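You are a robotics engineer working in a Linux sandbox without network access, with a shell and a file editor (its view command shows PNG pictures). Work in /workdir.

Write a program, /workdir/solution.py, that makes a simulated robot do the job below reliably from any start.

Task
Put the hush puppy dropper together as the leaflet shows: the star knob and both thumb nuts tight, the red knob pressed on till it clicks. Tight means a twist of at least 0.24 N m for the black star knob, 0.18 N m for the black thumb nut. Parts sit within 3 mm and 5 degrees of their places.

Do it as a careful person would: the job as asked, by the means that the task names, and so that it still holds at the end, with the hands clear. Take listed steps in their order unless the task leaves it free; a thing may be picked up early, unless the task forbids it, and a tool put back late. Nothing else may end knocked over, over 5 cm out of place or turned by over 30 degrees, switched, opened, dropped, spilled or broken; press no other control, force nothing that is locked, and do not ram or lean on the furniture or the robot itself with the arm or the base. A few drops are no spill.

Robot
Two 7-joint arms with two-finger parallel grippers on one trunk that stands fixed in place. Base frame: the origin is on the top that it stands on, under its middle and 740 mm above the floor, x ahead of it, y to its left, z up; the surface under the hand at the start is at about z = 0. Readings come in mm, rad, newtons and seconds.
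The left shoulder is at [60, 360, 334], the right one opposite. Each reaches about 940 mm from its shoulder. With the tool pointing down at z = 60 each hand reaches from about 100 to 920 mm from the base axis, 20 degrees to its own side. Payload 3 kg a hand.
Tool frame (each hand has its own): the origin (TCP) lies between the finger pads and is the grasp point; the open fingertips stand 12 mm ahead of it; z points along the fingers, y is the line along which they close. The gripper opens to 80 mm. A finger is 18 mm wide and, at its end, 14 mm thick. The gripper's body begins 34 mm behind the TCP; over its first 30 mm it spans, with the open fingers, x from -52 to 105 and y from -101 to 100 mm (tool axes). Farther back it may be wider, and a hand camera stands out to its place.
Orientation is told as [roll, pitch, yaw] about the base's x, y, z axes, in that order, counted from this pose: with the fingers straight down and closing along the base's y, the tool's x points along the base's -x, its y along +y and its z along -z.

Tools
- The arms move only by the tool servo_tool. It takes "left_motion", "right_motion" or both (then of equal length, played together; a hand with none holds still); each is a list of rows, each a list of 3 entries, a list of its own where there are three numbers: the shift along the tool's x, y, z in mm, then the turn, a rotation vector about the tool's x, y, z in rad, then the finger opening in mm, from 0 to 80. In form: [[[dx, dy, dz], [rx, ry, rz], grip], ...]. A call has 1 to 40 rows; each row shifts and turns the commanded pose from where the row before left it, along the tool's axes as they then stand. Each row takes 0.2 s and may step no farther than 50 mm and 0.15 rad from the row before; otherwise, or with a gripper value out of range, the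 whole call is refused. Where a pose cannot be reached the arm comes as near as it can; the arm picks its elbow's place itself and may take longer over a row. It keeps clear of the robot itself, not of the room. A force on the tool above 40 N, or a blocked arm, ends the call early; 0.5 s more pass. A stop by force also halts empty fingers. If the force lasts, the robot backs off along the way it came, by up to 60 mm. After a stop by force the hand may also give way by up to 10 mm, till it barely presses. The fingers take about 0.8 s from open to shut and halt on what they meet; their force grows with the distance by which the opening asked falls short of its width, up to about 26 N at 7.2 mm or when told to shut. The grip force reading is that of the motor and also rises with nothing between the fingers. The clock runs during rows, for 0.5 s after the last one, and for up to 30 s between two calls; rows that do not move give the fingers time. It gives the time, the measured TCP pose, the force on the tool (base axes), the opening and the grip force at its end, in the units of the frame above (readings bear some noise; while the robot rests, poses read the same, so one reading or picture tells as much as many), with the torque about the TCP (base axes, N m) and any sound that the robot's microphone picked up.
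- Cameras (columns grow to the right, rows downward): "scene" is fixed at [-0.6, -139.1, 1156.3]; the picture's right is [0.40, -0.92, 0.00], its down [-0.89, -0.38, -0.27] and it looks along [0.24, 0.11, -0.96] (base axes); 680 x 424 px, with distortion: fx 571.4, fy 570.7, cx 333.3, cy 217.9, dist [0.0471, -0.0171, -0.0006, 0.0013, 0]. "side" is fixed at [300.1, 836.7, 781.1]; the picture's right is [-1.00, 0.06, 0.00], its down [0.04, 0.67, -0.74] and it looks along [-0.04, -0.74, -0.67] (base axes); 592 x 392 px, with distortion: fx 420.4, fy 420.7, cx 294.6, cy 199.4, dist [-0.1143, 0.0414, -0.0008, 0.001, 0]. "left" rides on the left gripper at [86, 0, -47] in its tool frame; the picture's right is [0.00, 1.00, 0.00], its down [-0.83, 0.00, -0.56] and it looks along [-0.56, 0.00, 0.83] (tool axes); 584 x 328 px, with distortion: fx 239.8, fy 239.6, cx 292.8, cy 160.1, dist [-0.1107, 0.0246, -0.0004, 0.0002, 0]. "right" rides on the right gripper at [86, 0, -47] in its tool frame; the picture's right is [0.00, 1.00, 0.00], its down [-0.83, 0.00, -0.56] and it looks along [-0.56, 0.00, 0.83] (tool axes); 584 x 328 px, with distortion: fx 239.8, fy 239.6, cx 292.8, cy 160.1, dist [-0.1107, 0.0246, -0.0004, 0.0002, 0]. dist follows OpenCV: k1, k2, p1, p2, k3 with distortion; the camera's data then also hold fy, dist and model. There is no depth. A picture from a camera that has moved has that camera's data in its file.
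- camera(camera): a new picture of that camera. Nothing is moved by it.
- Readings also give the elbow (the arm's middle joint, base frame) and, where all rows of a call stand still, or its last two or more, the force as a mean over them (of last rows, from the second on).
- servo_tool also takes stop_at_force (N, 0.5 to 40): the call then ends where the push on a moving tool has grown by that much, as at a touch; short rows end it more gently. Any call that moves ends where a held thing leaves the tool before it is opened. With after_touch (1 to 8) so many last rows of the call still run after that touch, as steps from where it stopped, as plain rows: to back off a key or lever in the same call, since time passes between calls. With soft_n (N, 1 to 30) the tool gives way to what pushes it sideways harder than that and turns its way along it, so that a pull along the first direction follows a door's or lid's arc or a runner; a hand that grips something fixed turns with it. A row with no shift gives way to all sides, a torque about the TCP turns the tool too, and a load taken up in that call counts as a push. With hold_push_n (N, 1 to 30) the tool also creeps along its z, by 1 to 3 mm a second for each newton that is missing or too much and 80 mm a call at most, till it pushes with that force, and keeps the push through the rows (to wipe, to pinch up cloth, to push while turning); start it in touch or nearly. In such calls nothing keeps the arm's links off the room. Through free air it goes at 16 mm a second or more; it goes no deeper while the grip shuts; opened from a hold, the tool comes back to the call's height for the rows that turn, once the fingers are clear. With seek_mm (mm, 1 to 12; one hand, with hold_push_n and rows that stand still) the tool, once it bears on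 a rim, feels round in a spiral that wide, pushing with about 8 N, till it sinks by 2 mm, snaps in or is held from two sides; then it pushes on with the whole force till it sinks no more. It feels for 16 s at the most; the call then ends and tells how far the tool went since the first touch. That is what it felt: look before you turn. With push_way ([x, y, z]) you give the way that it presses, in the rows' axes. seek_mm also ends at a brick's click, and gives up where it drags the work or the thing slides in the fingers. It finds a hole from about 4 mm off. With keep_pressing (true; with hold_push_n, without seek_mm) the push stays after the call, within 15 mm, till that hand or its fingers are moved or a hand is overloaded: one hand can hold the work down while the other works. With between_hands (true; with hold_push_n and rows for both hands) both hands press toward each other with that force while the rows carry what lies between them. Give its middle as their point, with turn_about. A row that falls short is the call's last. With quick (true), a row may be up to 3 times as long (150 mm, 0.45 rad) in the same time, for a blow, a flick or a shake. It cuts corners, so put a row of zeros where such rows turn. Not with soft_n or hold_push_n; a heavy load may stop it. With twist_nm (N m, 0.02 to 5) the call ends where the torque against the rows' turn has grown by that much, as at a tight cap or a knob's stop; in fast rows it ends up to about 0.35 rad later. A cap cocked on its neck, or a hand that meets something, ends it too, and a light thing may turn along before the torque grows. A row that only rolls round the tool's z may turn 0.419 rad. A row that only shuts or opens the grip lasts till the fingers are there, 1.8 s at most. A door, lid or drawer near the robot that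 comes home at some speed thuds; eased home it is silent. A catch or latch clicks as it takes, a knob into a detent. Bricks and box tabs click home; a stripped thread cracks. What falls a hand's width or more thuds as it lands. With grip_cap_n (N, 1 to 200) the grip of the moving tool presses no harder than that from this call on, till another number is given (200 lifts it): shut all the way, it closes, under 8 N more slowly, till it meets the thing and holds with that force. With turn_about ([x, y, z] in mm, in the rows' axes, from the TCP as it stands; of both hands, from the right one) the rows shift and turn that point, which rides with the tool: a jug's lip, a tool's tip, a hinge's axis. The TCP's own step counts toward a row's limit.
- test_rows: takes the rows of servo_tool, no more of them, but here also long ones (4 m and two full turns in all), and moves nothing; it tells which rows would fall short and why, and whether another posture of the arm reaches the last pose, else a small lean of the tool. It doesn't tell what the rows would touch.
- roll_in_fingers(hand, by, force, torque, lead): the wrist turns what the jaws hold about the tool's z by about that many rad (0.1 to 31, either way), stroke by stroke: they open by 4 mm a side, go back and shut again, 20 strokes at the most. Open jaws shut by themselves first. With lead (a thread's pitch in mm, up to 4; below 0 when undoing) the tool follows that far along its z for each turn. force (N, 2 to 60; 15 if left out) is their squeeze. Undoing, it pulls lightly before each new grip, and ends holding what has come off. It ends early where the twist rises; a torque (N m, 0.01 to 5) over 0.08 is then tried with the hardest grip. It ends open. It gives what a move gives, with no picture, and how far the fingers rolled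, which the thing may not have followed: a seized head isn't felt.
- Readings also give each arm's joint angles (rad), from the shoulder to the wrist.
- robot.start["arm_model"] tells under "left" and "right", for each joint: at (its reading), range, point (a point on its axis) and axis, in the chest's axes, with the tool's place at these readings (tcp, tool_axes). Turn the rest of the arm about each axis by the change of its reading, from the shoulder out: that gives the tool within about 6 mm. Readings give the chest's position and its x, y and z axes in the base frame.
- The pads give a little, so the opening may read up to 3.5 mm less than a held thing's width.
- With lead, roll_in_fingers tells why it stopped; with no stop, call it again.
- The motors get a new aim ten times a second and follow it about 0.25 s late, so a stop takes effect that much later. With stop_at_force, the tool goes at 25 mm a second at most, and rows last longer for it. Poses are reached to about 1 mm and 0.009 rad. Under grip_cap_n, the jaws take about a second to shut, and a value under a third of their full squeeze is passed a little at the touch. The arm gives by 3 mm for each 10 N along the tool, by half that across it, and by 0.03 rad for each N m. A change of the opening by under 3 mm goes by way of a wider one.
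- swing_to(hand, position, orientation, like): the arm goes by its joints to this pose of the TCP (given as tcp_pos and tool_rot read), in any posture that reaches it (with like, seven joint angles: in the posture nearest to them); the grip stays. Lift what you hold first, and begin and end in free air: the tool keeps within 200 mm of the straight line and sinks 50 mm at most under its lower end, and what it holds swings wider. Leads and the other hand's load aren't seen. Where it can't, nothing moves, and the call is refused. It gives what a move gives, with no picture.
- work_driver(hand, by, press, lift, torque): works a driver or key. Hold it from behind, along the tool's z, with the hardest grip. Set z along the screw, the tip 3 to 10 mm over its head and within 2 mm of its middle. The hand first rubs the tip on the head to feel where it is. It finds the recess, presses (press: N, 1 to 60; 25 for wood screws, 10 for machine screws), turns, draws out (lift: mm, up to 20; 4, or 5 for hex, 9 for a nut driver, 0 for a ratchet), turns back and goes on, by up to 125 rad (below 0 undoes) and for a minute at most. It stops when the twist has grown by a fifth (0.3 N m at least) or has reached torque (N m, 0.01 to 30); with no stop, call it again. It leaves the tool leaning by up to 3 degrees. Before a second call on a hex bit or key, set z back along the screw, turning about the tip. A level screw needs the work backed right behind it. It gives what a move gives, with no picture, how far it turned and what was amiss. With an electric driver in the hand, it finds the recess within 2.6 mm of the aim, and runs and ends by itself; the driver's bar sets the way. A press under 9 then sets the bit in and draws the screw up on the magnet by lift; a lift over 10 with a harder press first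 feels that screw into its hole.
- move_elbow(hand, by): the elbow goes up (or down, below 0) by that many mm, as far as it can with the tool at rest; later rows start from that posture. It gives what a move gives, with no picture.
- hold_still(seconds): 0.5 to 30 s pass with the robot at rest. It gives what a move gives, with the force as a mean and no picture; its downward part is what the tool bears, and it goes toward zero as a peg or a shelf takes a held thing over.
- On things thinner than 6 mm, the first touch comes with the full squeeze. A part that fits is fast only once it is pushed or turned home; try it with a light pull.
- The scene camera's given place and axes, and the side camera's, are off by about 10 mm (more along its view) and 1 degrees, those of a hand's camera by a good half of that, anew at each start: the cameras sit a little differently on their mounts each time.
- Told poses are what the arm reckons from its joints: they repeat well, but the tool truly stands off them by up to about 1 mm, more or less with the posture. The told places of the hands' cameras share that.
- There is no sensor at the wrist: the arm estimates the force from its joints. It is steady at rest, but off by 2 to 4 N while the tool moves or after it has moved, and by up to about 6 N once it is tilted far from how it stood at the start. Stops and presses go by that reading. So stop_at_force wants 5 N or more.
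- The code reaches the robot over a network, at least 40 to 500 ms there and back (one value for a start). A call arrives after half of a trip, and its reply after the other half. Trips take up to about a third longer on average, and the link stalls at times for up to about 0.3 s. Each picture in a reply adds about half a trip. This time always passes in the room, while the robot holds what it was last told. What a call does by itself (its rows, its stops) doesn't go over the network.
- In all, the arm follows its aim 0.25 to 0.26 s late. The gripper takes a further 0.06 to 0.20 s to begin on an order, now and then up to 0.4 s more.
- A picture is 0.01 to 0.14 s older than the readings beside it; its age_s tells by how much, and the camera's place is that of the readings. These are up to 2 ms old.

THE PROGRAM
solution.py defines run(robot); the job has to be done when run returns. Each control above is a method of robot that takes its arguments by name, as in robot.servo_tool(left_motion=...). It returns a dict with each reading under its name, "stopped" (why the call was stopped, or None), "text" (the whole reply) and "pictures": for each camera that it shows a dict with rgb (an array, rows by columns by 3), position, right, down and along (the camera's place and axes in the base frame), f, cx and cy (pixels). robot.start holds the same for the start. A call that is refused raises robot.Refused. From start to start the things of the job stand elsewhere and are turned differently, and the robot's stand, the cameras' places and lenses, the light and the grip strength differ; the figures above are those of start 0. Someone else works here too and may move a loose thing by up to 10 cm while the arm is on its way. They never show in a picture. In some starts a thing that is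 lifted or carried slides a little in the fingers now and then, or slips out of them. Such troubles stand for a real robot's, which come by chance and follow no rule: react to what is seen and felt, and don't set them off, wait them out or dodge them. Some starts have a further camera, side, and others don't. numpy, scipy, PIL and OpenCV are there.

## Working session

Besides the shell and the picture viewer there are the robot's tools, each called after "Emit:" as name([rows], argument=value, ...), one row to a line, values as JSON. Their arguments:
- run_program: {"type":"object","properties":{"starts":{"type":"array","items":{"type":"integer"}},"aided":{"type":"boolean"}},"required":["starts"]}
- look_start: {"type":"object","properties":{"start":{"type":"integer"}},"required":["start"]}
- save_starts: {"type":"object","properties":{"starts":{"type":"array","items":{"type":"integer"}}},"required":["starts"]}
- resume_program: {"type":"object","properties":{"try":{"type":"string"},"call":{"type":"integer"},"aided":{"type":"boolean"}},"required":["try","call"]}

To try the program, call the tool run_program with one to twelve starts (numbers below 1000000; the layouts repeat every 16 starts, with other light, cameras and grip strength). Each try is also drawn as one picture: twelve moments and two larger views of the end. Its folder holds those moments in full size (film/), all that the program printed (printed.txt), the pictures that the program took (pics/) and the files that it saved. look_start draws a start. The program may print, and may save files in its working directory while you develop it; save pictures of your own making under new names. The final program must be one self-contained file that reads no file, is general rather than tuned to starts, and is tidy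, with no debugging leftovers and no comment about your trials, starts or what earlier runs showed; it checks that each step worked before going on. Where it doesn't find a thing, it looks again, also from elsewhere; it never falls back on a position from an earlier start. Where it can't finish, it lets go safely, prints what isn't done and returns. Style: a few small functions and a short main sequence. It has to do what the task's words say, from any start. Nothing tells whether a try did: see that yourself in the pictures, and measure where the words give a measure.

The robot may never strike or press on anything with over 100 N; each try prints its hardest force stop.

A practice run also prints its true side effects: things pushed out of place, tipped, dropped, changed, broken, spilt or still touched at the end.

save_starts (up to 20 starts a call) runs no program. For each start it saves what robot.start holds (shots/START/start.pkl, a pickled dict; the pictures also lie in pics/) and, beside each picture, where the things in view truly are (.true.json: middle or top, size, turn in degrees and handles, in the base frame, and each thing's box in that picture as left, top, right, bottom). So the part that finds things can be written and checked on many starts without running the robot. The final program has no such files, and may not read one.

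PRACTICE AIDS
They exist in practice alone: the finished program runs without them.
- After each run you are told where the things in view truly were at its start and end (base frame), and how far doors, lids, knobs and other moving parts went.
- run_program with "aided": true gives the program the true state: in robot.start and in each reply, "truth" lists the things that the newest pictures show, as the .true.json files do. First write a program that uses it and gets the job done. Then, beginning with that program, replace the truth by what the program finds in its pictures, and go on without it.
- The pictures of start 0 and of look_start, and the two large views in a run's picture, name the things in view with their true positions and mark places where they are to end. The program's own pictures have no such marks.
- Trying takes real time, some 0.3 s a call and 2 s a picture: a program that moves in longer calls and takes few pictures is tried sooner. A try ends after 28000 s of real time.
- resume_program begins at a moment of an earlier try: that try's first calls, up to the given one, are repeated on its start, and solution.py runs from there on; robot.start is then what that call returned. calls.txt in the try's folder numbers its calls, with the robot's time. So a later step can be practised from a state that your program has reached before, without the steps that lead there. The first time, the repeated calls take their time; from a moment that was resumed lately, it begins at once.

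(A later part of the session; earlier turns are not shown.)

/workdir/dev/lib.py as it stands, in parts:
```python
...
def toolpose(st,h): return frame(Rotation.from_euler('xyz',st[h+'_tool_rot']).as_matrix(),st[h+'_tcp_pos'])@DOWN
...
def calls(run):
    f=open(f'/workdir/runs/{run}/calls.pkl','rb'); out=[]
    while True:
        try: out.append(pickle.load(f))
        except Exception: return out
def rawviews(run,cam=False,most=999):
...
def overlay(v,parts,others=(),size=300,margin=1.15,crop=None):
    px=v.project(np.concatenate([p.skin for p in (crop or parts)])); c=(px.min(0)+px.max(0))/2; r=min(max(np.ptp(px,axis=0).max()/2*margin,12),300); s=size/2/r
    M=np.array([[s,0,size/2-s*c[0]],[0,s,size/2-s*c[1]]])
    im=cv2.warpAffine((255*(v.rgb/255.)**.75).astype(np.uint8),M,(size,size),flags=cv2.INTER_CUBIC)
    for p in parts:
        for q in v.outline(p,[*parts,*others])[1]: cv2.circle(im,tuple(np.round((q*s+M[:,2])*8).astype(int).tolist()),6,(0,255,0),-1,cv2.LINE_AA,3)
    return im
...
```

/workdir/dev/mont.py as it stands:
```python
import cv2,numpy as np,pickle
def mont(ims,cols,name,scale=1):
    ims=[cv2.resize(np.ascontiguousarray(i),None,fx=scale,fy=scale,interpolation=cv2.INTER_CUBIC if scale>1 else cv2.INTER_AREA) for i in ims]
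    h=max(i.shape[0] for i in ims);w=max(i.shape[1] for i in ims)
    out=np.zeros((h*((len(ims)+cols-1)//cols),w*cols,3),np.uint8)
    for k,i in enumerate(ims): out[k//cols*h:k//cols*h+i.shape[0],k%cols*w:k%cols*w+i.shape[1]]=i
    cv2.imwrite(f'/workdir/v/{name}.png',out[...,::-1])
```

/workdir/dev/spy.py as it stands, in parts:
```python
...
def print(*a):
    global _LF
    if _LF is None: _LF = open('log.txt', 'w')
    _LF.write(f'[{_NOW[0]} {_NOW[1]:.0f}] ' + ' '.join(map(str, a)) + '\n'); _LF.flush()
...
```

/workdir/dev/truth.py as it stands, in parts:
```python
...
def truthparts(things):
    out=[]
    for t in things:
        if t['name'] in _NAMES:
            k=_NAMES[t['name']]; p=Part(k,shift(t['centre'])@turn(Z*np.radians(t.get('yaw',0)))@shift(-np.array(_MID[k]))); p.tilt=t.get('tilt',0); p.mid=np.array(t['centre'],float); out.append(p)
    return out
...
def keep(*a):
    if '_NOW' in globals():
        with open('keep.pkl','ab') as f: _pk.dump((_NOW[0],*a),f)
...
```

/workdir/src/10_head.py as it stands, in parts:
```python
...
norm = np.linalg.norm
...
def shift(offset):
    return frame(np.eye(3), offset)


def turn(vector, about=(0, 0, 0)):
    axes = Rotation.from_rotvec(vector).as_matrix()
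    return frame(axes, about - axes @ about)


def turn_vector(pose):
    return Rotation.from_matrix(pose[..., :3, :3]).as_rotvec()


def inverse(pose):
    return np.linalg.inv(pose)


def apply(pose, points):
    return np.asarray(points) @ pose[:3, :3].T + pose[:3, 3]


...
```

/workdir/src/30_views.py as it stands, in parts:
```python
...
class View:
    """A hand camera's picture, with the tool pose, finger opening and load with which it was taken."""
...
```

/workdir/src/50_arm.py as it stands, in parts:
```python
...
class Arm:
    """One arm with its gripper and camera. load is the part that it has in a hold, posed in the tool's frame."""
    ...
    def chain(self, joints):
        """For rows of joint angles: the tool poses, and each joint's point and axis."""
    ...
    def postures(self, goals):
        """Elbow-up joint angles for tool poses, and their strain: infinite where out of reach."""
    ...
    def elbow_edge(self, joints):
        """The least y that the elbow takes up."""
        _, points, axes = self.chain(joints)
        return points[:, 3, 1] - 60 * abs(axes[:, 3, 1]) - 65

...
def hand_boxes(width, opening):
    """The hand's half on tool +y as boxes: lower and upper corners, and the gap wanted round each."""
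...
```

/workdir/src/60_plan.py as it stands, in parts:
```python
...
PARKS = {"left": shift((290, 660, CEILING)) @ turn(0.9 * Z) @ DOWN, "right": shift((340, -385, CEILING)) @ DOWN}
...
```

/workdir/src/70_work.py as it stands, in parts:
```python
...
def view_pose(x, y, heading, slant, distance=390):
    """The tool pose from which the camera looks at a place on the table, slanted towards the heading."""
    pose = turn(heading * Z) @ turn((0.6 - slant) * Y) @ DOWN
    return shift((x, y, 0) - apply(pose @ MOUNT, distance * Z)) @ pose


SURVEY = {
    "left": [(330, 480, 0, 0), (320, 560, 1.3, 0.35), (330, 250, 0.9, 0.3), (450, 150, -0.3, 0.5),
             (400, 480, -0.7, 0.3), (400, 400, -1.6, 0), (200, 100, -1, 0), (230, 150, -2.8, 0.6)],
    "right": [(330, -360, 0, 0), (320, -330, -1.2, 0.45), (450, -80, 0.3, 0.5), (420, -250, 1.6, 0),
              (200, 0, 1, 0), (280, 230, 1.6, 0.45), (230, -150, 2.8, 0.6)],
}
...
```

```bash
cd /workdir && cat > dev/P <<'E'
#!/bin/bash
# dev/P RUN FROM TO: compact probe log
dev/L $1 $2 $3 190 | grep -e '\] P ' -e Setb -e seated -e felt -e NOTE | sed 's/\.0\([], ),]\)/\1/g; s/, / /g; s/^\[\([0-9]*\) [0-9]*\] \(P \)\?/\1 /'
E
chmod +x dev/P; for s in 2 13; do dev/P 020_start$s 2 3 | grep -B2 -A8 -m1 tight; done; echo; dev/P 020_start15 9 10 | grep -v shut | head -32; echo;  dev/P 020_start13 9 10 | head -8; echo; dev/P 020_start5 9 11 | grep -v 'turn False' | tail -32 | head -14
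```

```text
349 turn True [424.5 195. 122.4] q7 0.52 yaw 5 w 34.4 [1.9 0.4 0.5] -0.46 | [424 195 118] -101 0 (-27 0)
352 shut [424.2 195.5 122.3] q7 1.05 yaw 36 w 34.6 [1. 3.3 -0.4] -0.3 | [424 195 118] -101 0 (-27 0)
353 tight [423.5 194.9 122.2] q7 0.98 yaw 32 w 34.4 [0.3 1.9 -0.8] -0.24 | [424 195 118] -101 0 (-27 0)
356 pre [423.5 194.8 122.] q7 0.49 yaw 5 w 34.4 [0.5 -0.3 -0.6] -0.15 | [424 195 118] -101 0 (-27 0)
357 T 0.6 True [424.5 194.1 121.9] q7 -0.10 yaw -30 w 34.6 [1.5 1.1 -1.3] -0.42 | [424 195 118] -102 0 (-27 0)
360 pre [424.1 194.9 122.] q7 0.51 yaw 4 w 34.4 [0.8 3.7 -0.5] -0.22 | [424 195 118] -102 0 (-27 0)
361 T 1 False [423.6 193.8 121.9] q7 -0.49 yaw -52 w 35 [1.3 0.2 0.6] 0.14 | [424 195 118] -103 0 (-27 0)
364 pre [424. 195. 121.9] q7 0.50 yaw 4 w 34.6 [-0.4 3. 1.8] -0.14 | [424 195 118] -103 0 (-27 0)
365 T 2 False [424.1 193.6 121.9] q7 -0.49 yaw -52 w 35 [-0.3 0.3 -0.8] 0.28 | [424 195 118] -104 0 (-27 0)
378 seated star knob [-0.65 1.37 1.73] 0.59 at [422.6 195.9 105.] lean 0 | err [-1.4 0.9 1.] tilt 0
525 turn True [439.2 165.6 123.1] q7 0.83 yaw 19 w 34.7 [2.6 2.8 2.3] -0.17 | [438 165 118] 57 0 (-82 0)
528 shut [438.5 165.4 123.4] q7 1.16 yaw 38 w 34.4 [0.8 -0.5 0.4] -0.02 | [438 165 118] 57 0 (-82 0)
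529 tight [438.5 165.3 123.4] q7 1.07 yaw 33 w 34.4 [-0.2 1.1 1.9] -0.27 | [438 165 118] 52 0 (-82 0)
532 pre [438.6 165.2 123.3] q7 0.49 yaw 0 w 34.7 [0. 1.7 0.5] 0.18 | [438 165 118] 52 0 (-82 0)
533 T 0.6 True [438.6 165.2 123.2] q7 0.40 yaw -6 w 34.7 [0.3 0.1 0.3] 0.04 | [438 165 118] 46 0 (-82 0)
536 pre [438.6 165.2 123.1] q7 0.51 yaw 0 w 34.2 [0.1 -0.3 0.] -0.02 | [438 165 118] 46 0 (-82 0)
537 T 1 True [439.3 164.8 122.8] q7 0.27 yaw -13 w 34.7 [1.4 2.3 0.5] -0.03 | [438 165 118] 37 0 (-82 0)
540 pre [439.3 165.1 122.6] q7 0.50 yaw 0 w 35 [0.7 1. 1.4] 0.02 | [438 165 118] 37 0 (-82 0)
541 T 2 False [439.2 163.7 122.8] q7 -0.48 yaw -56 w 35 [-0.3 -3.8 1.3] 0.39 | [438 165 118] 35 0 (-82 0)
554 seated star knob [0.77 -0.56 2.51] 0.35 at [436.2 169.7 107.1] lean 22.4 | err [0.9 0.1 2.1] tilt 0
562 shut [438.4 165.2 127.4] q7 1.16 yaw 39 w 34.7 [1.5 -1. 1.1] 0.04 | [438 165 118] 35 0 (-82 0)

930 felt [0.39 0.64 4.71] [1.2 -2. 0.9]
930 felt [0.39 0.64 4.71] [1.2 -2. 0.9]
943 seated thumb nut [-0.01 -1.17 5.27] 0.72 at [337.6 51.4 211.6] lean 0 | err [0.6 -0.6 -1.4] tilt 0
952 turn False [337.3 52.5 224.8] q7 2.07 yaw -103 w 26.6 [0.7 -2.6 -2.3] -0.11 | [337 52 220] -27 0 (-83 1)
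956 turn False [337.4 52.9 225.5] q7 2.08 yaw -103 w 27.2 [1.6 0.6 -0.5] 0.13 | [337 52 219] -108 0 (-83 0)
960 turn False [337.8 53.3 225.3] q7 2.07 yaw -103 w 27.2 [3. 2. 3.5] 0.01 | [337 53 219] 171 0 (-83 1)
964 turn False [337.7 53. 225.1] q7 2.05 yaw -102 w 26.6 [1.9 1.5 1.] 0.05 | [337 53 219] 92 0 (-83 0)
968 turn False [337.6 53. 224.9] q7 2.08 yaw -104 w 25.5 [2.3 0.6 3.7] 0.1 | [337 52 218] 10 0 (-83 0)
972 turn False [337.4 53. 224.4] q7 2.08 yaw -104 w 26.6 [1.2 -0.7 2.1] 0.02 | [337 53 218] -71 0 (-83 0)
976 turn False [337.6 52.9 223.8] q7 2.07 yaw -103 w 27.4 [1.3 -0.9 0.6] -0.05 | [337 53 218] -152 0 (-83 0)
980 turn False [337.4 52.8 223.6] q7 2.08 yaw -103 w 27.4 [0. -0.9 -0.3] -0.04 | [337 53 218] 128 0 (-83 0)
984 turn False [337.1 53.6 223.1] q7 2.07 yaw -103 w 25.5 [1.8 -1. 0.8] 0 | [337 53 218] 55 1 (-83 1)
988 turn False [338. 52.8 222.9] q7 2.07 yaw -103 w 26.6 [1.2 -0.8 0.4] 0.06 | [337 52 217] -27 0 (-83 0)
992 turn False [337.8 53.2 222.3] q7 2.08 yaw -103 w 27.4 [0.2 0.2 4.4] -0.05 | [337 53 217] -108 0 (-83 0)
996 turn False [337.6 53.1 221.5] q7 2.06 yaw -103 w 27.4 [-1. -0.2 1.4] 0.02 | [337 53 217] 171 0 (-83 0)
1000 turn False [337.6 53.4 221.5] q7 2.08 yaw -103 w 26.6 [0.5 0.9 2.3] 0.06 | [337 53 216] 91 0 (-83 0)
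1004 turn False [337.4 52.5 220.9] q7 2.08 yaw -103 w 25.5 [2.1 -2.1 0.8] 0.01 | [337 52 216] 9 0 (-82 0)
1008 turn False [337.5 53. 220.4] q7 2.08 yaw -103 w 26.3 [0.2 -2.3 1.7] 0.01 | [337 53 216] -74 1 (-83 1)
1012 turn False [337.6 52.9 219.6] q7 2.06 yaw -103 w 27.2 [2.1 -1.5 -1.5] 0.15 | [337 53 216] -155 1 (-83 1)
1016 turn False [337.4 52.9 219.9] q7 2.08 yaw -103 w 27.4 [1.8 -3.2 0.5] 0.08 | [337 53 216] 123 0 (-83 0)
1020 turn False [337.5 53. 220.7] q7 2.07 yaw -103 w 26.9 [1.9 1.1 0.4] -0.03 | [337 53 215] 44 0 (-83 0)
1024 turn False [337.6 52.8 220.6] q7 2.08 yaw -104 w 25.5 [1.7 0.1 0.6] 0.02 | [337 52 215] -37 0 (-83 0)
1028 turn False [337.6 52.8 220.2] q7 2.07 yaw -103 w 26.3 [0.2 -1.9 -0.3] -0.04 | [337 52 215] -119 0 (-83 0)
1030 Setback with the thumb nut: the thumb nut does not get tight
1041 turn True [342.4 50.9 206.6] q7 2.10 yaw -77 w 25.5 [0.5 -2.2 -0.8] -0.23 | [339 63 210] 177 8 (-82 8)
1044 Setback with the thumb nut: the fingers missed the thumb nut
1051 turn False [338.5 53.6 226.2] q7 2.08 yaw -104 w 27.2 [0.6 -0.5 3.8] 0.04 | [338 54 214] 122 1 (-83 1)
1055 turn False [337.7 52.8 225.] q7 2.06 yaw -103 w 26.9 [-0.8 -0.4 1.6] -0.07 | [337 53 214] 41 1 (-83 1)
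1059 turn False [338.3 52.9 224.7] q7 2.08 yaw -103 w 25.5 [1.2 -4.3 2.2] 0.05 | [338 53 214] -36 1 (-83 1)
1063 turn False [337.9 52.8 224.3] q7 2.07 yaw -103 w 26.3 [2.2 0.9 1.9] 0.13 | [337 53 214] -119 1 (-83 1)
1067 turn False [337.8 52.7 224.2] q7 2.07 yaw -103 w 27.2 [2.3 -1.4 -0.4] 0.04 | [337 53 214] 159 0 (-83 0)
1071 turn False [337.9 52.9 223.7] q7 2.05 yaw -102 w 27.4 [1.2 -0.4 1.] 0.04 | [337 53 213] 79 1 (-83 1)

1045 felt [0.36 -0.24 6.21] [0.1 2.3 2.3]
1045 felt [0.36 -0.24 6.21] [0.1 2.3 2.3]
1058 seated thumb nut [0.82 0.53 5.65] 0.66 at [332. 100.7 211.7] lean 0 | err [-0. -0.3 -1.3] tilt 0
1066 shut [332. 99.4 225.8] q7 1.23 yaw 28 w 26.9 [-1. 1.2 2.2] 0.01 | [332 100 220] 19 0 (-92 0)
1067 turn False [332.1 99.2 224.5] q7 -3.00 yaw 126 w 26.9 [-0.1 1.9 4.] 0.02 | [331 99 219] 118 0 (-93 1)
1070 shut [332.4 99.8 223.9] q7 1.23 yaw 28 w 27.2 [0.3 1.9 0.7] 0.02 | [332 100 219] 118 0 (-92 0)
1071 turn False [332.2 99.4 223.] q7 -3.00 yaw 127 w 27.2 [1.4 3.2 1.5] 0.11 | [332 99 218] -143 1 (-93 1)
1074 shut [332.5 99.8 223.5] q7 1.23 yaw 28 w 26.9 [-0.3 0.6 1.8] 0.06 | [332 99 218] -143 0 (-92 0)

953 shut [354.8 8.1 220.3] q7 1.40 yaw 31 w 26.4 [-1.8 1.3 -0.3] -0.05 | [356 9 215] -164 0 (90 0)
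957 shut [354.8 8.4 220.] q7 1.40 yaw 31 w 27.2 [-1.6 1.1 -1.6] 0.02 | [355 9 214] -66 0 (89 0)
958 turn True [355.5 8. 220.1] q7 -0.30 yaw -66 w 27 [-0.6 -1.1 -0.9] 0.07 | [355 9 214] -167 0 (90 0)
961 shut [355.4 8.4 220.1] q7 1.39 yaw 32 w 25.8 [-0.6 0.5 -0.1] 0.02 | [356 9 214] -167 0 (90 0)
962 tight [355. 8.5 219.9] q7 1.34 yaw 29 w 25.6 [-0.8 0.6 -0.5] 0.12 | [355 9 214] -172 0 (89 0)
975 seated thumb nut [0.07 0.91 -0.58] 0.70 at [354.8 9.3 206.6] lean 0 | err [-0.2 0.3 -0.4] tilt 0
1020 felt [0.12 -0.07 5.94] [-2.3 -0.4 -0.2]
1020 felt [0.12 -0.07 5.94] [-2.3 -0.4 -0.2]
1033 seated thumb nut [0.16 -0.7 5.84] 0.76 at [357.7 147.8 212.8] lean 0 | err [-0.3 -0.2 -0.2] tilt 0
1041 shut [357.3 148. 227.1] q7 1.33 yaw 42 w 25.6 [-1.8 0.6 -2.2] 0.07 | [358 148 220] -73 0 (89 0)
1045 shut [358. 148.2 225.7] q7 1.33 yaw 42 w 26.4 [-0.3 0. -1.4] 0.02 | [358 148 219] 27 0 (89 0)
1049 shut [358.1 148.3 224.5] q7 1.33 yaw 42 w 27.4 [-0.4 0.2 -0.9] 0.07 | [358 148 219] 126 0 (88 0)
1053 shut [357.7 148.6 223.] q7 1.33 yaw 42 w 27.4 [-1.1 0.5 0.1] 0.16 | [357 149 218] -135 0 (89 0)
1057 shut [357.7 148.6 222.7] q7 1.33 yaw 42 w 27 [-0.3 0. -1.9] 0.11 | [358 149 217] -36 0 (89 0)
```

```bash
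cd /workdir && dev/P 020_start15 9 10 | grep -e '^95[15] ' -e '^10[34]. '; echo; dev/P 020_start13 9 10 | sed -n '14,24p'; echo; dev/P 020_start5 10 11 | sed -n '16,26p'; echo; dev/P 020_start2 9 10 | sed -n '4,7p'; dev/P 020_start2 9 10 | tail -14; python3 -c "
import pickle
for n in (0,2,15,5):
  s=pickle.load(open(f'shots/{n}/start.pkl','rb'))
  for h in ('left','right'): m=s['arm_model'][h]; print(n,h,m['range'][6],m['axis'][6],m['axis'][0],m['at'][6],m['at'][0])
"
```

```text
951 shut [337.4 53. 225.7] q7 1.38 yaw -23 w 27.2 [-0.5 0.3 1.7] -0.05 | [338 53 219] 60 1 (-83 1)
955 shut [337.1 52.3 225.5] q7 0.79 yaw -22 w 27.4 [0.8 -0.2 0.7] -0.04 | [338 53 219] -27 0 (-84 0)
1030 Setback with the thumb nut: the thumb nut does not get tight
1040 shut [338.1 53. 225.1] q7 1.38 yaw -23 w 27.2 [0.7 -0.8 -1.6] 0.15 | [338 53 215] -120 1 (-83 1)
1041 turn True [342.4 50.9 206.6] q7 2.10 yaw -77 w 25.5 [0.5 -2.2 -0.8] -0.23 | [339 63 210] 177 8 (-82 8)
1044 shut [340.1 56.3 214.8] q7 1.17 yaw -22 w 21 [-7.8 8.9 13.1] 0.07 | [356 51 218] -156 10 (-84 10)
1044 Setback with the thumb nut: the fingers missed the thumb nut

1086 shut [332.2 99.6 219.2] q7 1.23 yaw 28 w 26.9 [0. -0.2 1.9] 0.05 | [332 99 216] 157 0 (-92 0)
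1087 turn False [331.7 99.9 218.9] q7 -2.99 yaw 127 w 26.9 [0.3 1.6 1.3] -0.03 | [332 100 215] -105 0 (-93 0)
1090 shut [332.1 99.6 219.7] q7 1.22 yaw 28 w 0 [1.4 1.2 0.6] 0.05 | [311 84 206] -85 17 (-87 17)
1090 Setback with the thumb nut: the fingers missed the thumb nut
1096 shut [330.8 99.4 225.7] q7 1.22 yaw 28 w 0 [0.1 1.5 1.3] 0.03 | [316 82 205] -86 16 (-88 16)
1096 Setback with the thumb nut: the fingers missed the thumb nut
1102 shut [331.5 99.4 225.8] q7 1.23 yaw 28 w 0 [1.7 1.2 2.8] 0.05 | [316 82 205] -86 16 (-88 16)
1102 Setback with the thumb nut: the fingers missed the thumb nut
1108 shut [330.5 100.5 225.3] q7 1.22 yaw 28 w 0 [0.9 1.1 2.3] 0.08 | [316 82 205] -86 16 (-88 16)
1108 Setback with the thumb nut: the fingers missed the thumb nut
1114 shut [331.2 100. 225.6] q7 1.22 yaw 28 w 0 [0.2 1.1 2.1] 0.12 | [316 82 205] -86 16 (-88 16)

1065 shut [358.1 148.4 221.4] q7 1.33 yaw 42 w 26.4 [-1.8 1.5 -1.3] 0.15 | [358 149 216] 162 0 (89 0)
1066 turn False [357.8 148.4 220.6] q7 -2.85 yaw 141 w 26.4 [-3. -0.8 2.5] 0.13 | [358 149 215] -100 0 (89 0)
1069 shut [357.3 148.1 219.7] q7 1.33 yaw 42 w 0 [-1.2 -0.5 -0.1] 0.15 | [377 164 208] -72 18 (97 18)
1069 Setback with the thumb nut: the fingers missed the thumb nut
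1075 shut [357.5 147.6 227.] q7 1.33 yaw 43 w 0 [0.1 -0.1 -0.4] 0.26 | [373 163 209] -80 16 (98 16)
1075 Setback with the thumb nut: the fingers missed the thumb nut
1081 shut [357.9 147.8 227.4] q7 1.32 yaw 42 w 0 [0.9 1.7 2.1] 0.15 | [373 164 208] -82 16 (98 16)
1081 Setback with the thumb nut: the fingers missed the thumb nut
1087 shut [358. 148.6 226.4] q7 1.33 yaw 42 w 0 [-3.1 0.3 -1.3] 0.23 | [373 164 207] -86 16 (98 16)
1087 Setback with the thumb nut: the fingers missed the thumb nut
1093 shut [358.1 148.3 227.9] q7 1.33 yaw 43 w 0 [-0.1 -0.3 0.7] 0.15 | [372 164 207] -86 16 (98 16)

861 shut [317.4 129.5 226.1] q7 1.38 yaw -15 w 27.2 [-0.7 2.1 3.3] 0.19 | [318 129 220] -144 0 (-91 0)
862 turn False [317.4 129.3 226.] q7 2.07 yaw -93 w 27.2 [0. -0.1 2.8] 0.03 | [317 129 220] 138 0 (-92 0)
865 shut [317.8 129.4 225.6] q7 0.83 yaw -15 w 25.8 [-0.6 0.5 3.3] 0.16 | [318 129 220] 139 0 (-91 0)
866 turn False [317.3 129.3 225.5] q7 2.06 yaw -92 w 25.5 [-0.4 0.2 2.9] 0.06 | [317 129 219] 64 0 (-92 0)
975 turn False [316.9 129.4 223.8] q7 2.01 yaw -90 w 26.2 [-0.7 0.5 2.] 0.02 | [317 130 214] -75 0 (-93 0)
978 shut [317.1 129.6 223.4] q7 0.80 yaw -13 w 26 [0.7 2.6 3.] 0.28 | [317 130 214] -75 0 (-93 0)
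979 turn False [316.7 129.2 223.5] q7 2.07 yaw -93 w 25.8 [-1.8 0.4 4.6] 0.35 | [316 130 214] -155 0 (-93 0)
982 shut [316.6 129.5 223.5] q7 0.81 yaw -13 w 27 [0.5 0.4 3.2] 0.17 | [316 130 214] -155 0 (-93 0)
983 turn True [317. 129.6 224.2] q7 1.53 yaw -59 w 25.5 [2.5 0.7 3.] -0.11 | [317 130 215] -172 1 (-91 1)
986 shut [316.3 130. 223.4] q7 0.81 yaw -13 w 25.5 [-0.3 0.6 2.] 0.2 | [318 129 214] -172 0 (-91 0)
987 tight [315.6 129.6 223.4] q7 0.89 yaw -18 w 25.5 [-0.4 0.6 1.8] -0.03 | [317 129 214] -174 0 (-92 0)
990 pre [314.7 129.4 223.] q7 1.24 yaw -40 w 27.2 [-0.6 1.4 1.9] 0.25 | [316 128 214] -175 0 (-92 0)
991 T 0.6 False [315.4 129.6 222.9] q7 2.06 yaw -92 w 27.2 [0.1 1.9 1.7] 0.24 | [315 129 214] 176 0 (-93 0)
994 pre [315.4 129.6 222.9] q7 2.07 yaw -93 w 27.2 [-0.1 1.1 1.8] -0.04 | [315 129 214] 176 0 (-93 0)
995 T 1 False [315.4 129.6 222.9] q7 2.07 yaw -93 w 27.2 [0. 1.3 1.7] 0.04 | [315 129 214] 176 0 (-93 0)
998 pre [315.3 129.5 222.8] q7 2.07 yaw -93 w 27.2 [0. 2.2 1.6] 0.27 | [315 129 214] 176 0 (-93 0)
999 T 2 False [315.3 129.5 222.8] q7 2.07 yaw -93 w 27.2 [0.1 2.2 1.8] 0.33 | [315 129 214] 176 0 (-93 0)
1004 seated thumb nut [-0.05 -1.83 -2.97] 0.63 at [315.5 127.8 204.1] lean 0 | err [0.5 -1.2 -2.9] tilt 0
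0 left [-3.64774, 2.07694] [-0.0001, 0.0003, 1.0] [0.0, 0.0, -1.0] 0.60947 0.51784
0 right [-3.64774, 2.07694] [0.0004, 0.0, -1.0] [0.0, 0.0, 1.0] -0.06196 -0.05131
2 left [-3.64774, 2.07694] [0.0013, -0.0002, 1.0] [0.0, 0.0, -1.0] 0.39497 0.30194
2 right [-3.64774, 2.07694] [-0.0001, 0.0001, -1.0] [0.0, 0.0, 1.0] 0.07732 0.04869
15 left [-3.64774, 2.07694] [-0.0002, 0.0001, 1.0] [0.0, 0.0, -1.0] 0.60563 0.53215
15 right [-3.64774, 2.07694] [-0.002, 0.0009, -1.0] [0.0, 0.0, 1.0] -0.1131 -0.10961
5 left [-3.64774, 2.07694] [-0.0005, 0.0, 1.0] [0.0, 0.0, -1.0] 0.12427 0.05742
5 right [-3.64774, 2.07694] [0.0012, 0.0005, -1.0] [0.0, 0.0, 1.0] 0.15202 0.08465
```

```bash
cd /workdir && export OMP_NUM_THREADS=1 OPENBLAS_NUM_THREADS=1; grep -h NOTE runs/020*/log.txt | sed 's/^\[[0-9 ]*\] //' | cut -c1-100 | sort | uniq -c; cat > dev/t21.py <<'E'
exec(open('/workdir/dev/lib.py').read())
for run in sys.argv[1:]:
    C=calls(run); print(run,'grip',max(r.get('left_grasp_force',0) for _,_,r in C if isinstance(r,dict)))
    for i,(n,k,r) in enumerate(C):
        s=r.get('stopped') or ''
        if 'blocked' in s or ('force' in s and 'stop_at_force' not in k and 'hold_push_n' not in k):
            h='left' if 'left_motion' in k or k.get('hand')=='left' else 'right'; print(' ',i,s[:110],len(k.get(h+'_motion',[])))
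            for j in [j for j in range(i-5,i+1) if 'left_tcp_pos' in C[j][2]][-3:]:
                q=C[j][2]; print('    ',j,C[j][0][:5],np.round(q[h+'_tcp_pos']),np.round(q[h+'_tool_rot'],1),'q',np.round(q[h+'_joint angles'],1),'elbow',np.round(q[h+'_elbow']))
E
python3 dev/t21.py 020_start{1,2,4,5,8,9,11,13,14,15} | sed 's/  */ /g; s/\. / /g; s/\.\]/]/g'
```

```text
      1 NOTE heard thud
      1 NOTE the right forearm leant on something, up to 13 N 
      1 NOTE the right forearm leant on something, up to 23 N 
      1 NOTE the right forearm leant on something, up to 29 N 
      1 NOTE the right forearm leant on something, up to 34 N 
      1 NOTE the right forearm leant on something, up to 6 N 
      1 NOTE the right forearm leant on something, up to 63 N 
020_start1 grip 0.3
020_start2 grip 23.7
 111 stopped in row 4 (right hand): the arm was blocked (forearm on something outside); the commanded pose is now t 12
 107 hold_ [ 356 -194 275] [0 0 2.8] q [ 0.6 -0.6 -0.1 2.8 -0.1 0.9 -2.2] elbow [ -22 -434 641]
 109 servo [ 356 -194 275] [0 0 2.8] q [ 0.6 -0.6 -0.1 2.8 -0.1 0.9 -2.2] elbow [ -22 -434 641]
 111 servo [ 357 -227 274] [ 0 -0 2.7] q [ 0.5 -0.6 -0.1 2.8 -0.1 1 -2.2] elbow [ -45 -429 636]
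 1015 stopped in row 6 (right hand): the arm was blocked; the commanded pose is now the measured one 12
 1013 servo [ 370 -129 390] [-0 -0 -2.4] q [ 0.8 -0.5 -0.1 2.4 -0.1 1.2 -3.2] elbow [ 3 -432 647]
 1014 swing [ 369 -128 390] [-0 0 0.7] q [ 0.7 -0.5 -0 2.5 -0 1.2 -0.1] elbow [ -13 -416 647]
 1015 servo [ 358 -219 388] [-0 -0 0.5] q [ 0.5 -0.7 -0 2.6 -0 1.3 -0 ] elbow [ -76 -427 624]
020_start4 grip 42.0
020_start5 grip 21.9
020_start8 grip 0.2
020_start9 grip 45.8
 167 stopped in row 24 (right hand): the arm was blocked (forearm on something outside); the commanded pose is now 24
 163 hold_ [309 209 108] [-0 0.5 3.1] q [ 1.3 0.5 -0.1 2 -0.8 0.6 -1.2] elbow [ 127 -143 569]
 165 servo [308 210 186] [-0 0.5 3.1] q [ 1.3 0.4 -0 2 -0.7 0.7 -1.3] elbow [ 118 -181 601]
 167 servo [ 418 -253 234] [-0.1 0.2 1.8] q [ 0.7 -0.4 -0.4 2.8 -0.5 0.8 -1.1] elbow [ 36 -428 653]
 170 stopped in row 3 (right hand): the arm was blocked (forearm on something outside); the commanded pose is now t 12
 167 servo [ 418 -253 234] [-0.1 0.2 1.8] q [ 0.7 -0.4 -0.4 2.8 -0.5 0.8 -1.1] elbow [ 36 -428 653]
 168 servo [ 418 -253 234] [-0.1 0.2 1.8] q [ 0.7 -0.4 -0.4 2.8 -0.5 0.8 -1.1] elbow [ 36 -428 653]
 170 servo [ 414 -262 245] [-0.1 0.2 1.8] q [ 0.7 -0.5 -0.4 2.8 -0.4 0.8 -1.1] elbow [ 21 -431 650]
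020_start11 grip 0.3
020_start13 grip 33.6
020_start14 grip 0.2
 105 stopped in row 12 (right hand): the arm was blocked (forearm on something outside); the commanded pose is now 12
 103 servo [359 -32 300] [0 0.1 1.3] q [ 0.6 -0.2 0.2 2.4 0 1 -0.4] elbow [ 54 -346 660]
 104 swing [359 -33 301] [ 0.1 -0 -3.1] q [ 0.8 -0.2 0 2.4 -0 1 -2.3] elbow [ 64 -354 661]
 105 servo [ 355 -194 296] [-0 0 2.8] q [ 0.7 -0.6 -0.1 2.8 -0.1 1 -2.2] elbow [ -28 -443 637]
020_start15 grip 20.6
 1041 stopped in row 4 (right hand): the force on the tool passed its limit at 40 N (the readings are from after the 12
 1039 servo [338 53 225] [-0 0 -0.4] q [0.9 0 0 2.4 0 0.8 1.4] elbow [ 107 -291 650]
 1040 servo [338 53 225] [ 0 -0 -0.4] q [ 0.9 0 0 2.4 -0 0.8 1.4] elbow [ 106 -291 650]
 1041 servo [342 51 207] [-0.1 0.1 -1.3] q [ 1.5 0.1 -0.6 2.3 0.2 0.8 2.1] elbow [ 110 -273 645]
```

```bash
cd /workdir && export OMP_NUM_THREADS=1 OPENBLAS_NUM_THREADS=1; cat > dev/t22.py <<'E'
exec(open('/workdir/dev/lib.py').read())
D=[]
for run in ['020_start9','020_start2','020_start13']:
    C=calls(run); arms={h:Arm(None,h,C[0][2]) for h in('left','right')}; prev=C[0][2]
    for n,k,r in C[1:]:
        if n=='servo_tool' and not r['stopped'] and len(k)==1:
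            h='left' if 'left_motion' in k else 'right'; P=toolpose(prev,h); W=[]
            for d,t,g in k[h+'_motion']: P=P@shift(d)@turn(t); W.append(P)
            q0,q1=np.array(prev[h+'_joint angles']),np.array(r[h+'_joint angles'])
            if abs(q1-q0).max()>0.4 and h=='right': D.append((arms[h],q0,q1,np.array(W)))
        if 'left_tcp_pos' in r: prev=r
print(len(D)); D=D[::2]
def track(arm,q,W,w,k,home):
    q=q.copy()
    for G in W:
        for it in range(2):
            pose,points,axes=arm.chain(q[None]); e=np.hstack([(G-pose[0])[:3,3],250*turn_vector(G@inverse(pose[0]))])
            J=np.concatenate([np.cross(axes[0],pose[0,:3,3]-points[0]),250*axes[0]],1).T
            Jp=(w[:,None]*J.T)@np.linalg.inv(J@(w[:,None]*J.T)+10*np.eye(6)); q=q+Jp@e+k*(np.eye(7)-Jp@J)@(home-q)
    return q
el=lambda a,q:a.chain(q[None])[1][0,3]
print('canonical',np.percentile([norm(el(a,a.postures(W[-1:])[0][0])-el(a,q1)) for a,q0,q1,W in D],[50,90,100]))
for name,w in (('flat',np.ones(7)),):
  for k in (0,.01,.03,.1):
    print(name,k,np.percentile([norm(el(a,track(a,q0,W,w,k,np.array([0,-.16,0,2.18,0,1.13,0.])))-el(a,q1)) for a,q0,q1,W in D],[50,90,100]))
E
python3 dev/t22.py
```

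```text
132
canonical [ 11.77  60.42 221.45]
flat 0 [  1.49   4.61 124.73]
flat 0.01 [  4.16  11.61 121.77]
flat 0.03 [  9.84  24.28 116.37]
flat 0.1 [ 18.55  44.31 151.  ]
```

```bash
cd /workdir && export OMP_NUM_THREADS=1 OPENBLAS_NUM_THREADS=1; cat > /tmp/t.py <<'E'
exec(open('/workdir/dev/lib.py').read())
for run in ['020_start%d'%s for s in (1,2,4,9,14)]:
    C=calls(run); a=Arm(None,'right',C[0][2]); out=[]
    for i,(n,k,r) in enumerate(C):
        if n in('servo_tool','swing_to') and ('right_motion' in k or k.get('hand')=='right'):
            q=np.array(r['right_joint angles'])[None]; out.append((round(a.elbow_edge(q)[0]),i,'HIT' if any('leant' in key for key in r) or 'forearm' in (r['stopped'] or '') else ''))
    print(run,sorted(out)[:7],[o for o in out if o[2]])
q=a.postures(np.array([view_pose(*v) for v in SURVEY['right']]+[PARKS['right']]))[0]; print(a.elbow_edge(q))
E
python3 /tmp/t.py; dev/L 020_start8 2 3 150 | grep -v -e adjust -e cruise | head -24; echo; dev/L 020_start9 4 6 150 | grep -v -e adjust -e cruise -e found | cut -c1-140
```

```text
020_start1 [(-558, 105, ''), (-552, 109, ''), (-551, 106, ''), (-536, 590, ''), (-519, 3, ''), (-510, 78, ''), (-502, 72, '')] []
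020_start2 [(-557, 105, ''), (-550, 106, ''), (-550, 109, ''), (-548, 111, 'HIT'), (-548, 112, ''), (-546, 1015, 'HIT'), (-544, 1013, '')] [(-548, 111, 'HIT'), (-546, 1015, 'HIT')]
020_start4 [(-559, 105, ''), (-554, 106, ''), (-554, 109, ''), (-537, 204, ''), (-516, 3, ''), (-510, 78, ''), (-506, 205, '')] []
020_start9 [(-556, 105, ''), (-552, 109, ''), (-552, 170, 'HIT'), (-552, 171, ''), (-551, 106, ''), (-551, 543, ''), (-548, 167, 'HIT')] [(-548, 167, 'HIT'), (-552, 170, 'HIT')]
020_start14 [(-559, 105, 'HIT'), (-559, 106, 'HIT'), (-529, 624, ''), (-526, 108, ''), (-510, 78, ''), (-502, 72, ''), (-497, 3, '')] [(-559, 105, 'HIT'), (-559, 106, 'HIT')]
[-484.85 -559.96 -501.29 -469.1  -358.81 -340.48 -530.18 -466.79]
[221 302] ===== 2 star knob
[221 302] choose star knob right total 1.6 direct fitter right 0.9 tilt 15 world 15 [1. 0. 20.]
[238 324] seen star knob 0.51 [-1.19 0.48 1.7] at [248. -91.5 9.9] lean 0.0 | err [-1. 0.5 1.9] tilt 0
[243 331] gripped 34.6 20.9 [-0.2 0.9 -1.5]
[246 334] load loose [0.66 0.49 1.46] [-0.05 0.79 -0.] 0.09 -> 0.64 at [246.2 -92.5 58.2] lean 0.8 | err [-0.7 -0.3 0.2] tilt 0
[262 351] load loose [-0.28 0.3 1.05] [-0.04 0.58 -0.] 0.30 -> 0.62 at [110.2 101.9 155.1] lean 0.5 | err [-0.7 -0.1 0.1] tilt 0
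[265 355] felt [-0.15 0.96 14.41] [-0.5 0. 0.2]
[266 361] STOP servo_tool stopped in row 5 (right hand): it sank and bears again, or is held from two sides; the commanded pose is now the measured on
[266 361] felt [-1.15 -0.54 9.81] [-0.7 1.8 0.]
[280 372] seated star knob [-1.66 -0.71 12.83] 0.59 at [108.7 100.9 116.3] lean 0.0 | err [-1.3 -1.1 5.3] tilt 0
[280 372] Setback with the star knob: the star knob does not sit right
[280 372] choose star knob right total 2.1 direct fitter right 1.2 tilt 15 world 15 [1. 0. 20.]
[294 382] seen star knob 0.59 [0.09 -0.07 -0.64] at [108.8 100.8 115.6] lean 0.0 | err [-1.2 -1.2 4.6] tilt 0
[299 389] gripped 35.0 21.4 [0.2 1.6 -0.4]
[300 390] STOP servo_tool stopped in row 5 (right hand): the held thing left the tool; the commanded pose is now the measured one
[300 390] MOVED dropper stand [180. 103. 59.] -> [172. 101. 59.] tilt 0 hand 137
[300 390] MOVED white drip cup [216. 105. 29.] -> [207. 102. 29.] tilt 0 hand 180
[300 390] MOVED hopper arm [166. 103. 110.] -> [157. 100. 110.] tilt 0 hand 85
[300 390] Setback with the star knob: the star knob slipped out of the fingers
[412 567] found bridge 0.81 at [310. -135. 15.9] lean 0.0 | err [0. -0. -0.1] tilt 0
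[412 567] found hopper 0.65 at [371.3 456.2 8.3] lean 0.0 | err [0.3 0.2 -0.2] tilt 0
[412 567] found ring 0.73 at [359.2 -129.6 16.6] lean 0.0 | err [-0.8 0.4 0.1] tilt 0
[412 567] found plunger 0.61 at [445.2 -49.9 9.6] lean 0.0 | err [0.2 0.1 1.6] tilt 0
[412 567] found red knob 0.83 at [121.7 -209.5 0.9] lean 0.0 | err [-0.3 0.5 0.5] tilt 0

[515 756] ===== 4 ring
[515 756] choose ring right total 0.3 direct fitter right 0.1 tilt 0 world 0 [19. 0. 14.]
[532 778] seen ring 0.66 [-0.5 -0.62 -0.83] at [359.9 -30. 16.] lean 0.0 | err [-0.1 -0. -0.5] tilt 0
[532 778] hop [35.08 -39.97 -8.04] 0.6567426371379421
[537 786] gripped 8.1 45.0 [-0.4 -0.7 2.9]
[538 788] STOP servo_tool stopped in row 6 (right hand): the held thing left the tool; the commanded pose is now the measured one
[538 788] Setback with the ring: the ring slipped out of the fingers
[650 973] choose ring right total 0.8 direct fitter right 0.1 tilt 0 world 18 [19. 0. 14.]
[667 1006] seen ring 0.65 [-0.19 0.11 -1.11] at [349.9 -53.4 15.] lean 18.5 | err [-0.3 -0.1 -0.6] tilt 18
[672 1014] gripped 8.4 45.2 [0.1 -2.1 2.1]
[675 1017] load loose [-0.82 0.11 -0.33] [0.08 0.65 -0.] 0.32 -> 0.72 at [348.8 -52.5 65.4] lean 18.3 | err [-0.4 0.7 -0.2] tilt 18
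[691 1036] load loose [-0.04 0.1 -0.11] [-0. 0.06 0.] 0.77 -> 0.80 at [352.9 209.9 166.1] lean 0.3 | err [-0. 0.9 -0.4] tilt 1
[694 1040] felt [-0.06 0.37 12.73] [-1.1 -0.6 3.5]
[694 1040] felt [-0.06 0.37 12.73] [-1.1 -0.6 3.5]
[707 1052] seated ring [0.47 0.18 -0.91] 0.73 at [353. 208.7 111.1] lean 0.0 | err [-0. 0.7 -1.4] tilt 0
[707 1052] ===== 5 hopper
[707 1052] choose hopper left total 14.4 direct fitter right 0.0 tilt 15 world 51 [32. 39. 73.]
[729 1099] seen hopper 0.48 [-0.01 0.29 0.23] at [287.8 573.6 20.8] lean 61.6 | err [0.2 0.6 -0.7] tilt 62
[729 1099] choose hopper left total 14.2 direct fitter right 0.0 tilt 15 world 50 [32. 39. 73.]
[741 1109] seen hopper 0.49 [-0.2 0.02 -0.39] at [287.5 573.6 20.4] lean 61.5 | err [0. 0.7 -1.1] tilt 62
[745 1116] Setback with the hopper: the fingers met something on their way to the hopper
[747 1119] choose hopper left total 14.5 direct fitter right 0.0 tilt 30 world 46 [-41. 29. 68.]
[764 1142] seen hopper 0.46 [0.21 -0.14 0.52] at [287.4 573.3 21.1] lean 61.8 | err [0.3 0.5 -0.6] tilt 62
[764 1142] choose hopper left total 14.2 direct fitter right 0.0 tilt 30 world 45 [-41. 29. 68.]
[777 1154] seen hopper 0.44 [0.07 0.18 0.15] at [287.5 573.5 21.2] lean 61.8 | err [0.3 0.7 -0.4] tilt 62
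[780 1159] Setback with the hopper: the fingers met something on their way to the hopper
[782 1162] choose hopper left total 15.4 direct fitter right 0.0 tilt 15 world 50 [32. 39. 73.]
[799 1185] seen hopper 0.37 [0.05 -0.79 -0.06] at [287.7 572.6 21.4] lean 62.0 | err [0.4 -0.1 -0.5] tilt 62
[803 1191] Setback with the hopper: the fingers met something on their way to the hopper
[805 1194] choose hopper left total 16.8 direct fitter right 0.0 tilt 0 world 62 [0. 50. 73.]
[811 1212] MOVED yellow t-shirt [311. 811. 41.] -> [310. 801. 37.] tilt None hand 160
[817 1216] MOVED yellow t-shirt [310. 801. 37.] -> [312. 806. 38.] tilt None hand 136
[820 1219] MOVED yellow t-shirt [312. 806. 38.] -> [309. 801. 37.] tilt None hand 159
[822 1220] seen hopper 0.43 [-0.51 0.7 -0.53] at [287.3 573.5 20.5] lean 61.6 | err [-0.1 0.6 -1.] tilt 62
[822 1220] choose hopper left total 16.7 direct fitter right 0.0 tilt 0 world 62 [0. 50. 73.]
[834 1230] seen hopper 0.43 [-0.18 -0.39 -0.04] at [286.9 573. 20.6] lean 61.8 | err [-0.3 0.2 -1.1] tilt 62
[838 1237] MOVED yellow t-shirt [309. 801. 37.] -> [309. 796. 36.] tilt None hand 195
[839 1238] gripped 3.7 45.0 [-3.3 0.6 -1.3]
[842 1241] load loose [-0.86 0.06 0.42] [0.07 -0.37 -0.14] 0.32 -> 0.41 at [285.4 572.2 69.8] lean 61.6 | err [-0.5 1.4 -0.8] tilt 62
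[843 1244] MOVED yellow t-shirt [309. 796. 36.] -> [308. 805. 36.] tilt None hand 321
[858 1264] load loose [-0.16 -0.05 0.7] [-0.59 1.65 -0.26] 0.34 -> 0.37 at [352.7 209.6 169.6] lean 2.0 | err [-0.2 0.1 0.1] tilt 1
[861 1270] felt [0.15 0.25 -0.09] [-1.3 -0.2 -1.7]
[861 1270] felt [0.15 0.25 -0.09] [-1.3 -0.2 -1.7]
[874 1280] seated hopper [-0.36 -1.22 -0.69] 0.58 at [352.4 207.6 116.2] lean 0.0 | err [0.4 -0.4 -0.3] tilt 0
[874 1280] ===== 6 plunger
```

```bash
cd /workdir && export OMP_NUM_THREADS=1 OPENBLAS_NUM_THREADS=1; cat > /tmp/t.py <<'E'
exec(open('/workdir/dev/lib.py').read())
C=calls('020_start9')
boxes=low,high,wanted=hand_boxes(3,22)
corners=np.array([np.where(pick, low, high) * (1, side, 1) for *pick, side in product(*[(0, 1)] * 3, (1, -1))])
for i in [743,744,745,779,780,801,802,803,836,837,838]:
    n,k,r=C[i]
    if 'left_tcp_pos' in r:
        T=toolpose(r,'left'); pl=apply(T,corners); print(i,T[:3,3],np.array(r['left_ft_force']),np.array(r['left_wrist_torque']),r['left_gripper_width'],bool(r['stopped']),'low',[pl[pl[:,b,2].argmin(),b].round().tolist() for b in (3,4,5)])
V=[v for v in rawviews('020_start9') if 735<v.call<778]
ims=[(255*(v.rgb/255.)**.7).astype(np.uint8) for v in (V[1],V[-1])]+[cv2.resize(cv2.imread('/workdir/shots/9/pics/000_scene.png')[...,::-1],(584,328))]+[(255*(rawviews('020_start9',most=2)[1].rgb/255.)**.7).astype(np.uint8)]
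mont(ims,2,'a',1)
E
python3 /tmp/t.py
```

```text
743 [245.  645.8 105.3] [-1.6 -0.5 -1.1] [-0.19  0.06  0.28] 22.6 False low [[308.0, 726.0, 56.0], [232.0, 708.0, 86.0], [262.0, 779.0, 116.0]]
744 [242.8 624.9  86.8] [-0.6  0.3 -0.3] [-0.16  0.15  0.38] 22.6 False low [[307.0, 705.0, 38.0], [231.0, 687.0, 68.0], [261.0, 758.0, 99.0]]
745 [243.5 623.3  85.9] [-1.2 -0.3 -0.5] [-0.13  0.24  0.2 ] 22.6 True low [[307.0, 703.0, 37.0], [231.0, 685.0, 67.0], [261.0, 756.0, 98.0]]
779 [301.3 638.9 111.4] [-1.6 -0.6  0.8] [-0.16  0.22  0.24] 22.0 False low [[234.0, 713.0, 59.0], [302.0, 705.0, 107.0], [248.0, 760.0, 138.0]]
780 [305.8 633.3 104.3] [-3.1 -1.3  0.2] [0.04 0.02 0.42] 22.0 True low [[238.0, 708.0, 52.0], [306.0, 699.0, 100.0], [253.0, 754.0, 131.0]]
801 [246.4 646.3 105.6] [-1.7  0.1  0.5] [-0.06  0.17  0.26] 21.7 False low [[307.0, 727.0, 55.0], [199.0, 736.0, 57.0], [262.0, 780.0, 116.0]]
802 [244.3 625.   88.1] [-3.4  2.2  1.3] [-0.15  0.22  0.5 ] 21.7 False low [[306.0, 705.0, 37.0], [197.0, 715.0, 40.0], [261.0, 758.0, 98.0]]
803 [244.  622.6  86.4] [-4.  -0.2  0.3] [-0.12  0.14  0.54] 21.7 True low [[305.0, 703.0, 36.0], [197.0, 713.0, 38.0], [260.0, 756.0, 97.0]]
836 [268.6 643.5 114.9] [-3.5 -0.3  0.7] [-0.1   0.24  0.52] 22.0 False low [[254.0, 723.0, 36.0], [219.0, 685.0, 102.0], [216.0, 767.0, 109.0]]
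837 [271.6 621.1 103. ] [-3.7  0.3 -0.1] [-0.21  0.18  0.51] 22.0 False low [[257.0, 701.0, 24.0], [222.0, 662.0, 90.0], [219.0, 745.0, 97.0]]
838 [271.3 615.5 100.3] [-3.5  0.4 -1.5] [-0.36  0.13  0.41] 22.0 True low [[256.0, 695.0, 22.0], [222.0, 657.0, 87.0], [218.0, 739.0, 94.0]]
```

View /workdir/v/a.png

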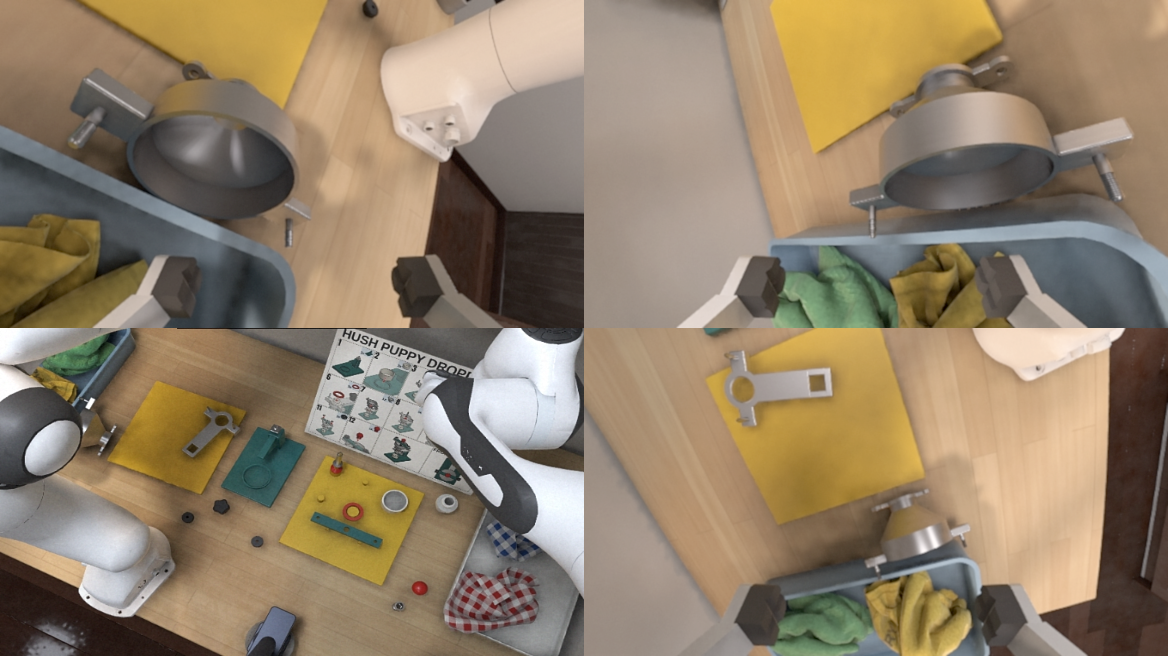

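```bash
cd /workdir && export OMP_NUM_THREADS=1 OPENBLAS_NUM_THREADS=1; cat >> dev/lib.py <<'E'
def keeps(run):
    f=open(f'/workdir/runs/{run}/keep.pkl','rb'); out=[]
    while True:
        try: out.append(pickle.load(f))
        except Exception: return out
def runviews(run,lo=0,hi=1e9):
    """views of a harness run between two call numbers, with the run's own mounts"""
    C=calls(run); M={k[2]:k[3] for k in keeps(run) if k[1]=='mount'}
    fs=[f for f in sorted(glob.glob(f'/workdir/runs/{run}/pics/*.png'),key=lambda f:int(f.split('/')[-1].split('_')[0])) if '/000_' not in f]
    fs=fs[-sum(n=='camera' for n,k,r in C):]; V=[]
    for i,(n,k,r) in enumerate(C):
        if 'left_tcp_pos' in r: st=r
        if n=='camera':
            f=fs.pop(0); h=k['camera']
            if lo<=i<=hi:
                p=dict(r['pictures'][h]); p['rgb']=cv2.imread(f)[...,::-1].copy(); v=View(p,toolpose(st,h),st[h+'_gripper_width'],M[h]); v.side=h; v.call=i; v.truth=truthparts(r.get('truth',[])); V.append(v)
    return V
E
cat > /tmp/t.py <<'E'
exec(open('/workdir/dev/lib.py').read())
ims=[]
for run,c in (('020_start8',280),('020_start4',388),('020_start13',554)):
    V=runviews(run,c-14,c)[-3:]; p=next(p for p in V[-1].truth if p.kind=='star knob')
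    for v in V: v.rgb=(255*(v.rgb/255.)**.6).astype(np.uint8)
    ims+=[overlay(V[0],[p],size=280,margin=1.3),overlay(V[0],[],size=280,margin=1.3,crop=[p]),overlay(V[2],[p],size=280,margin=1.3),overlay(V[2],[],size=280,margin=1.3,crop=[p])]
mont(ims,4,'a',1)
E
python3 /tmp/t.py
```

```text
(no output)
```

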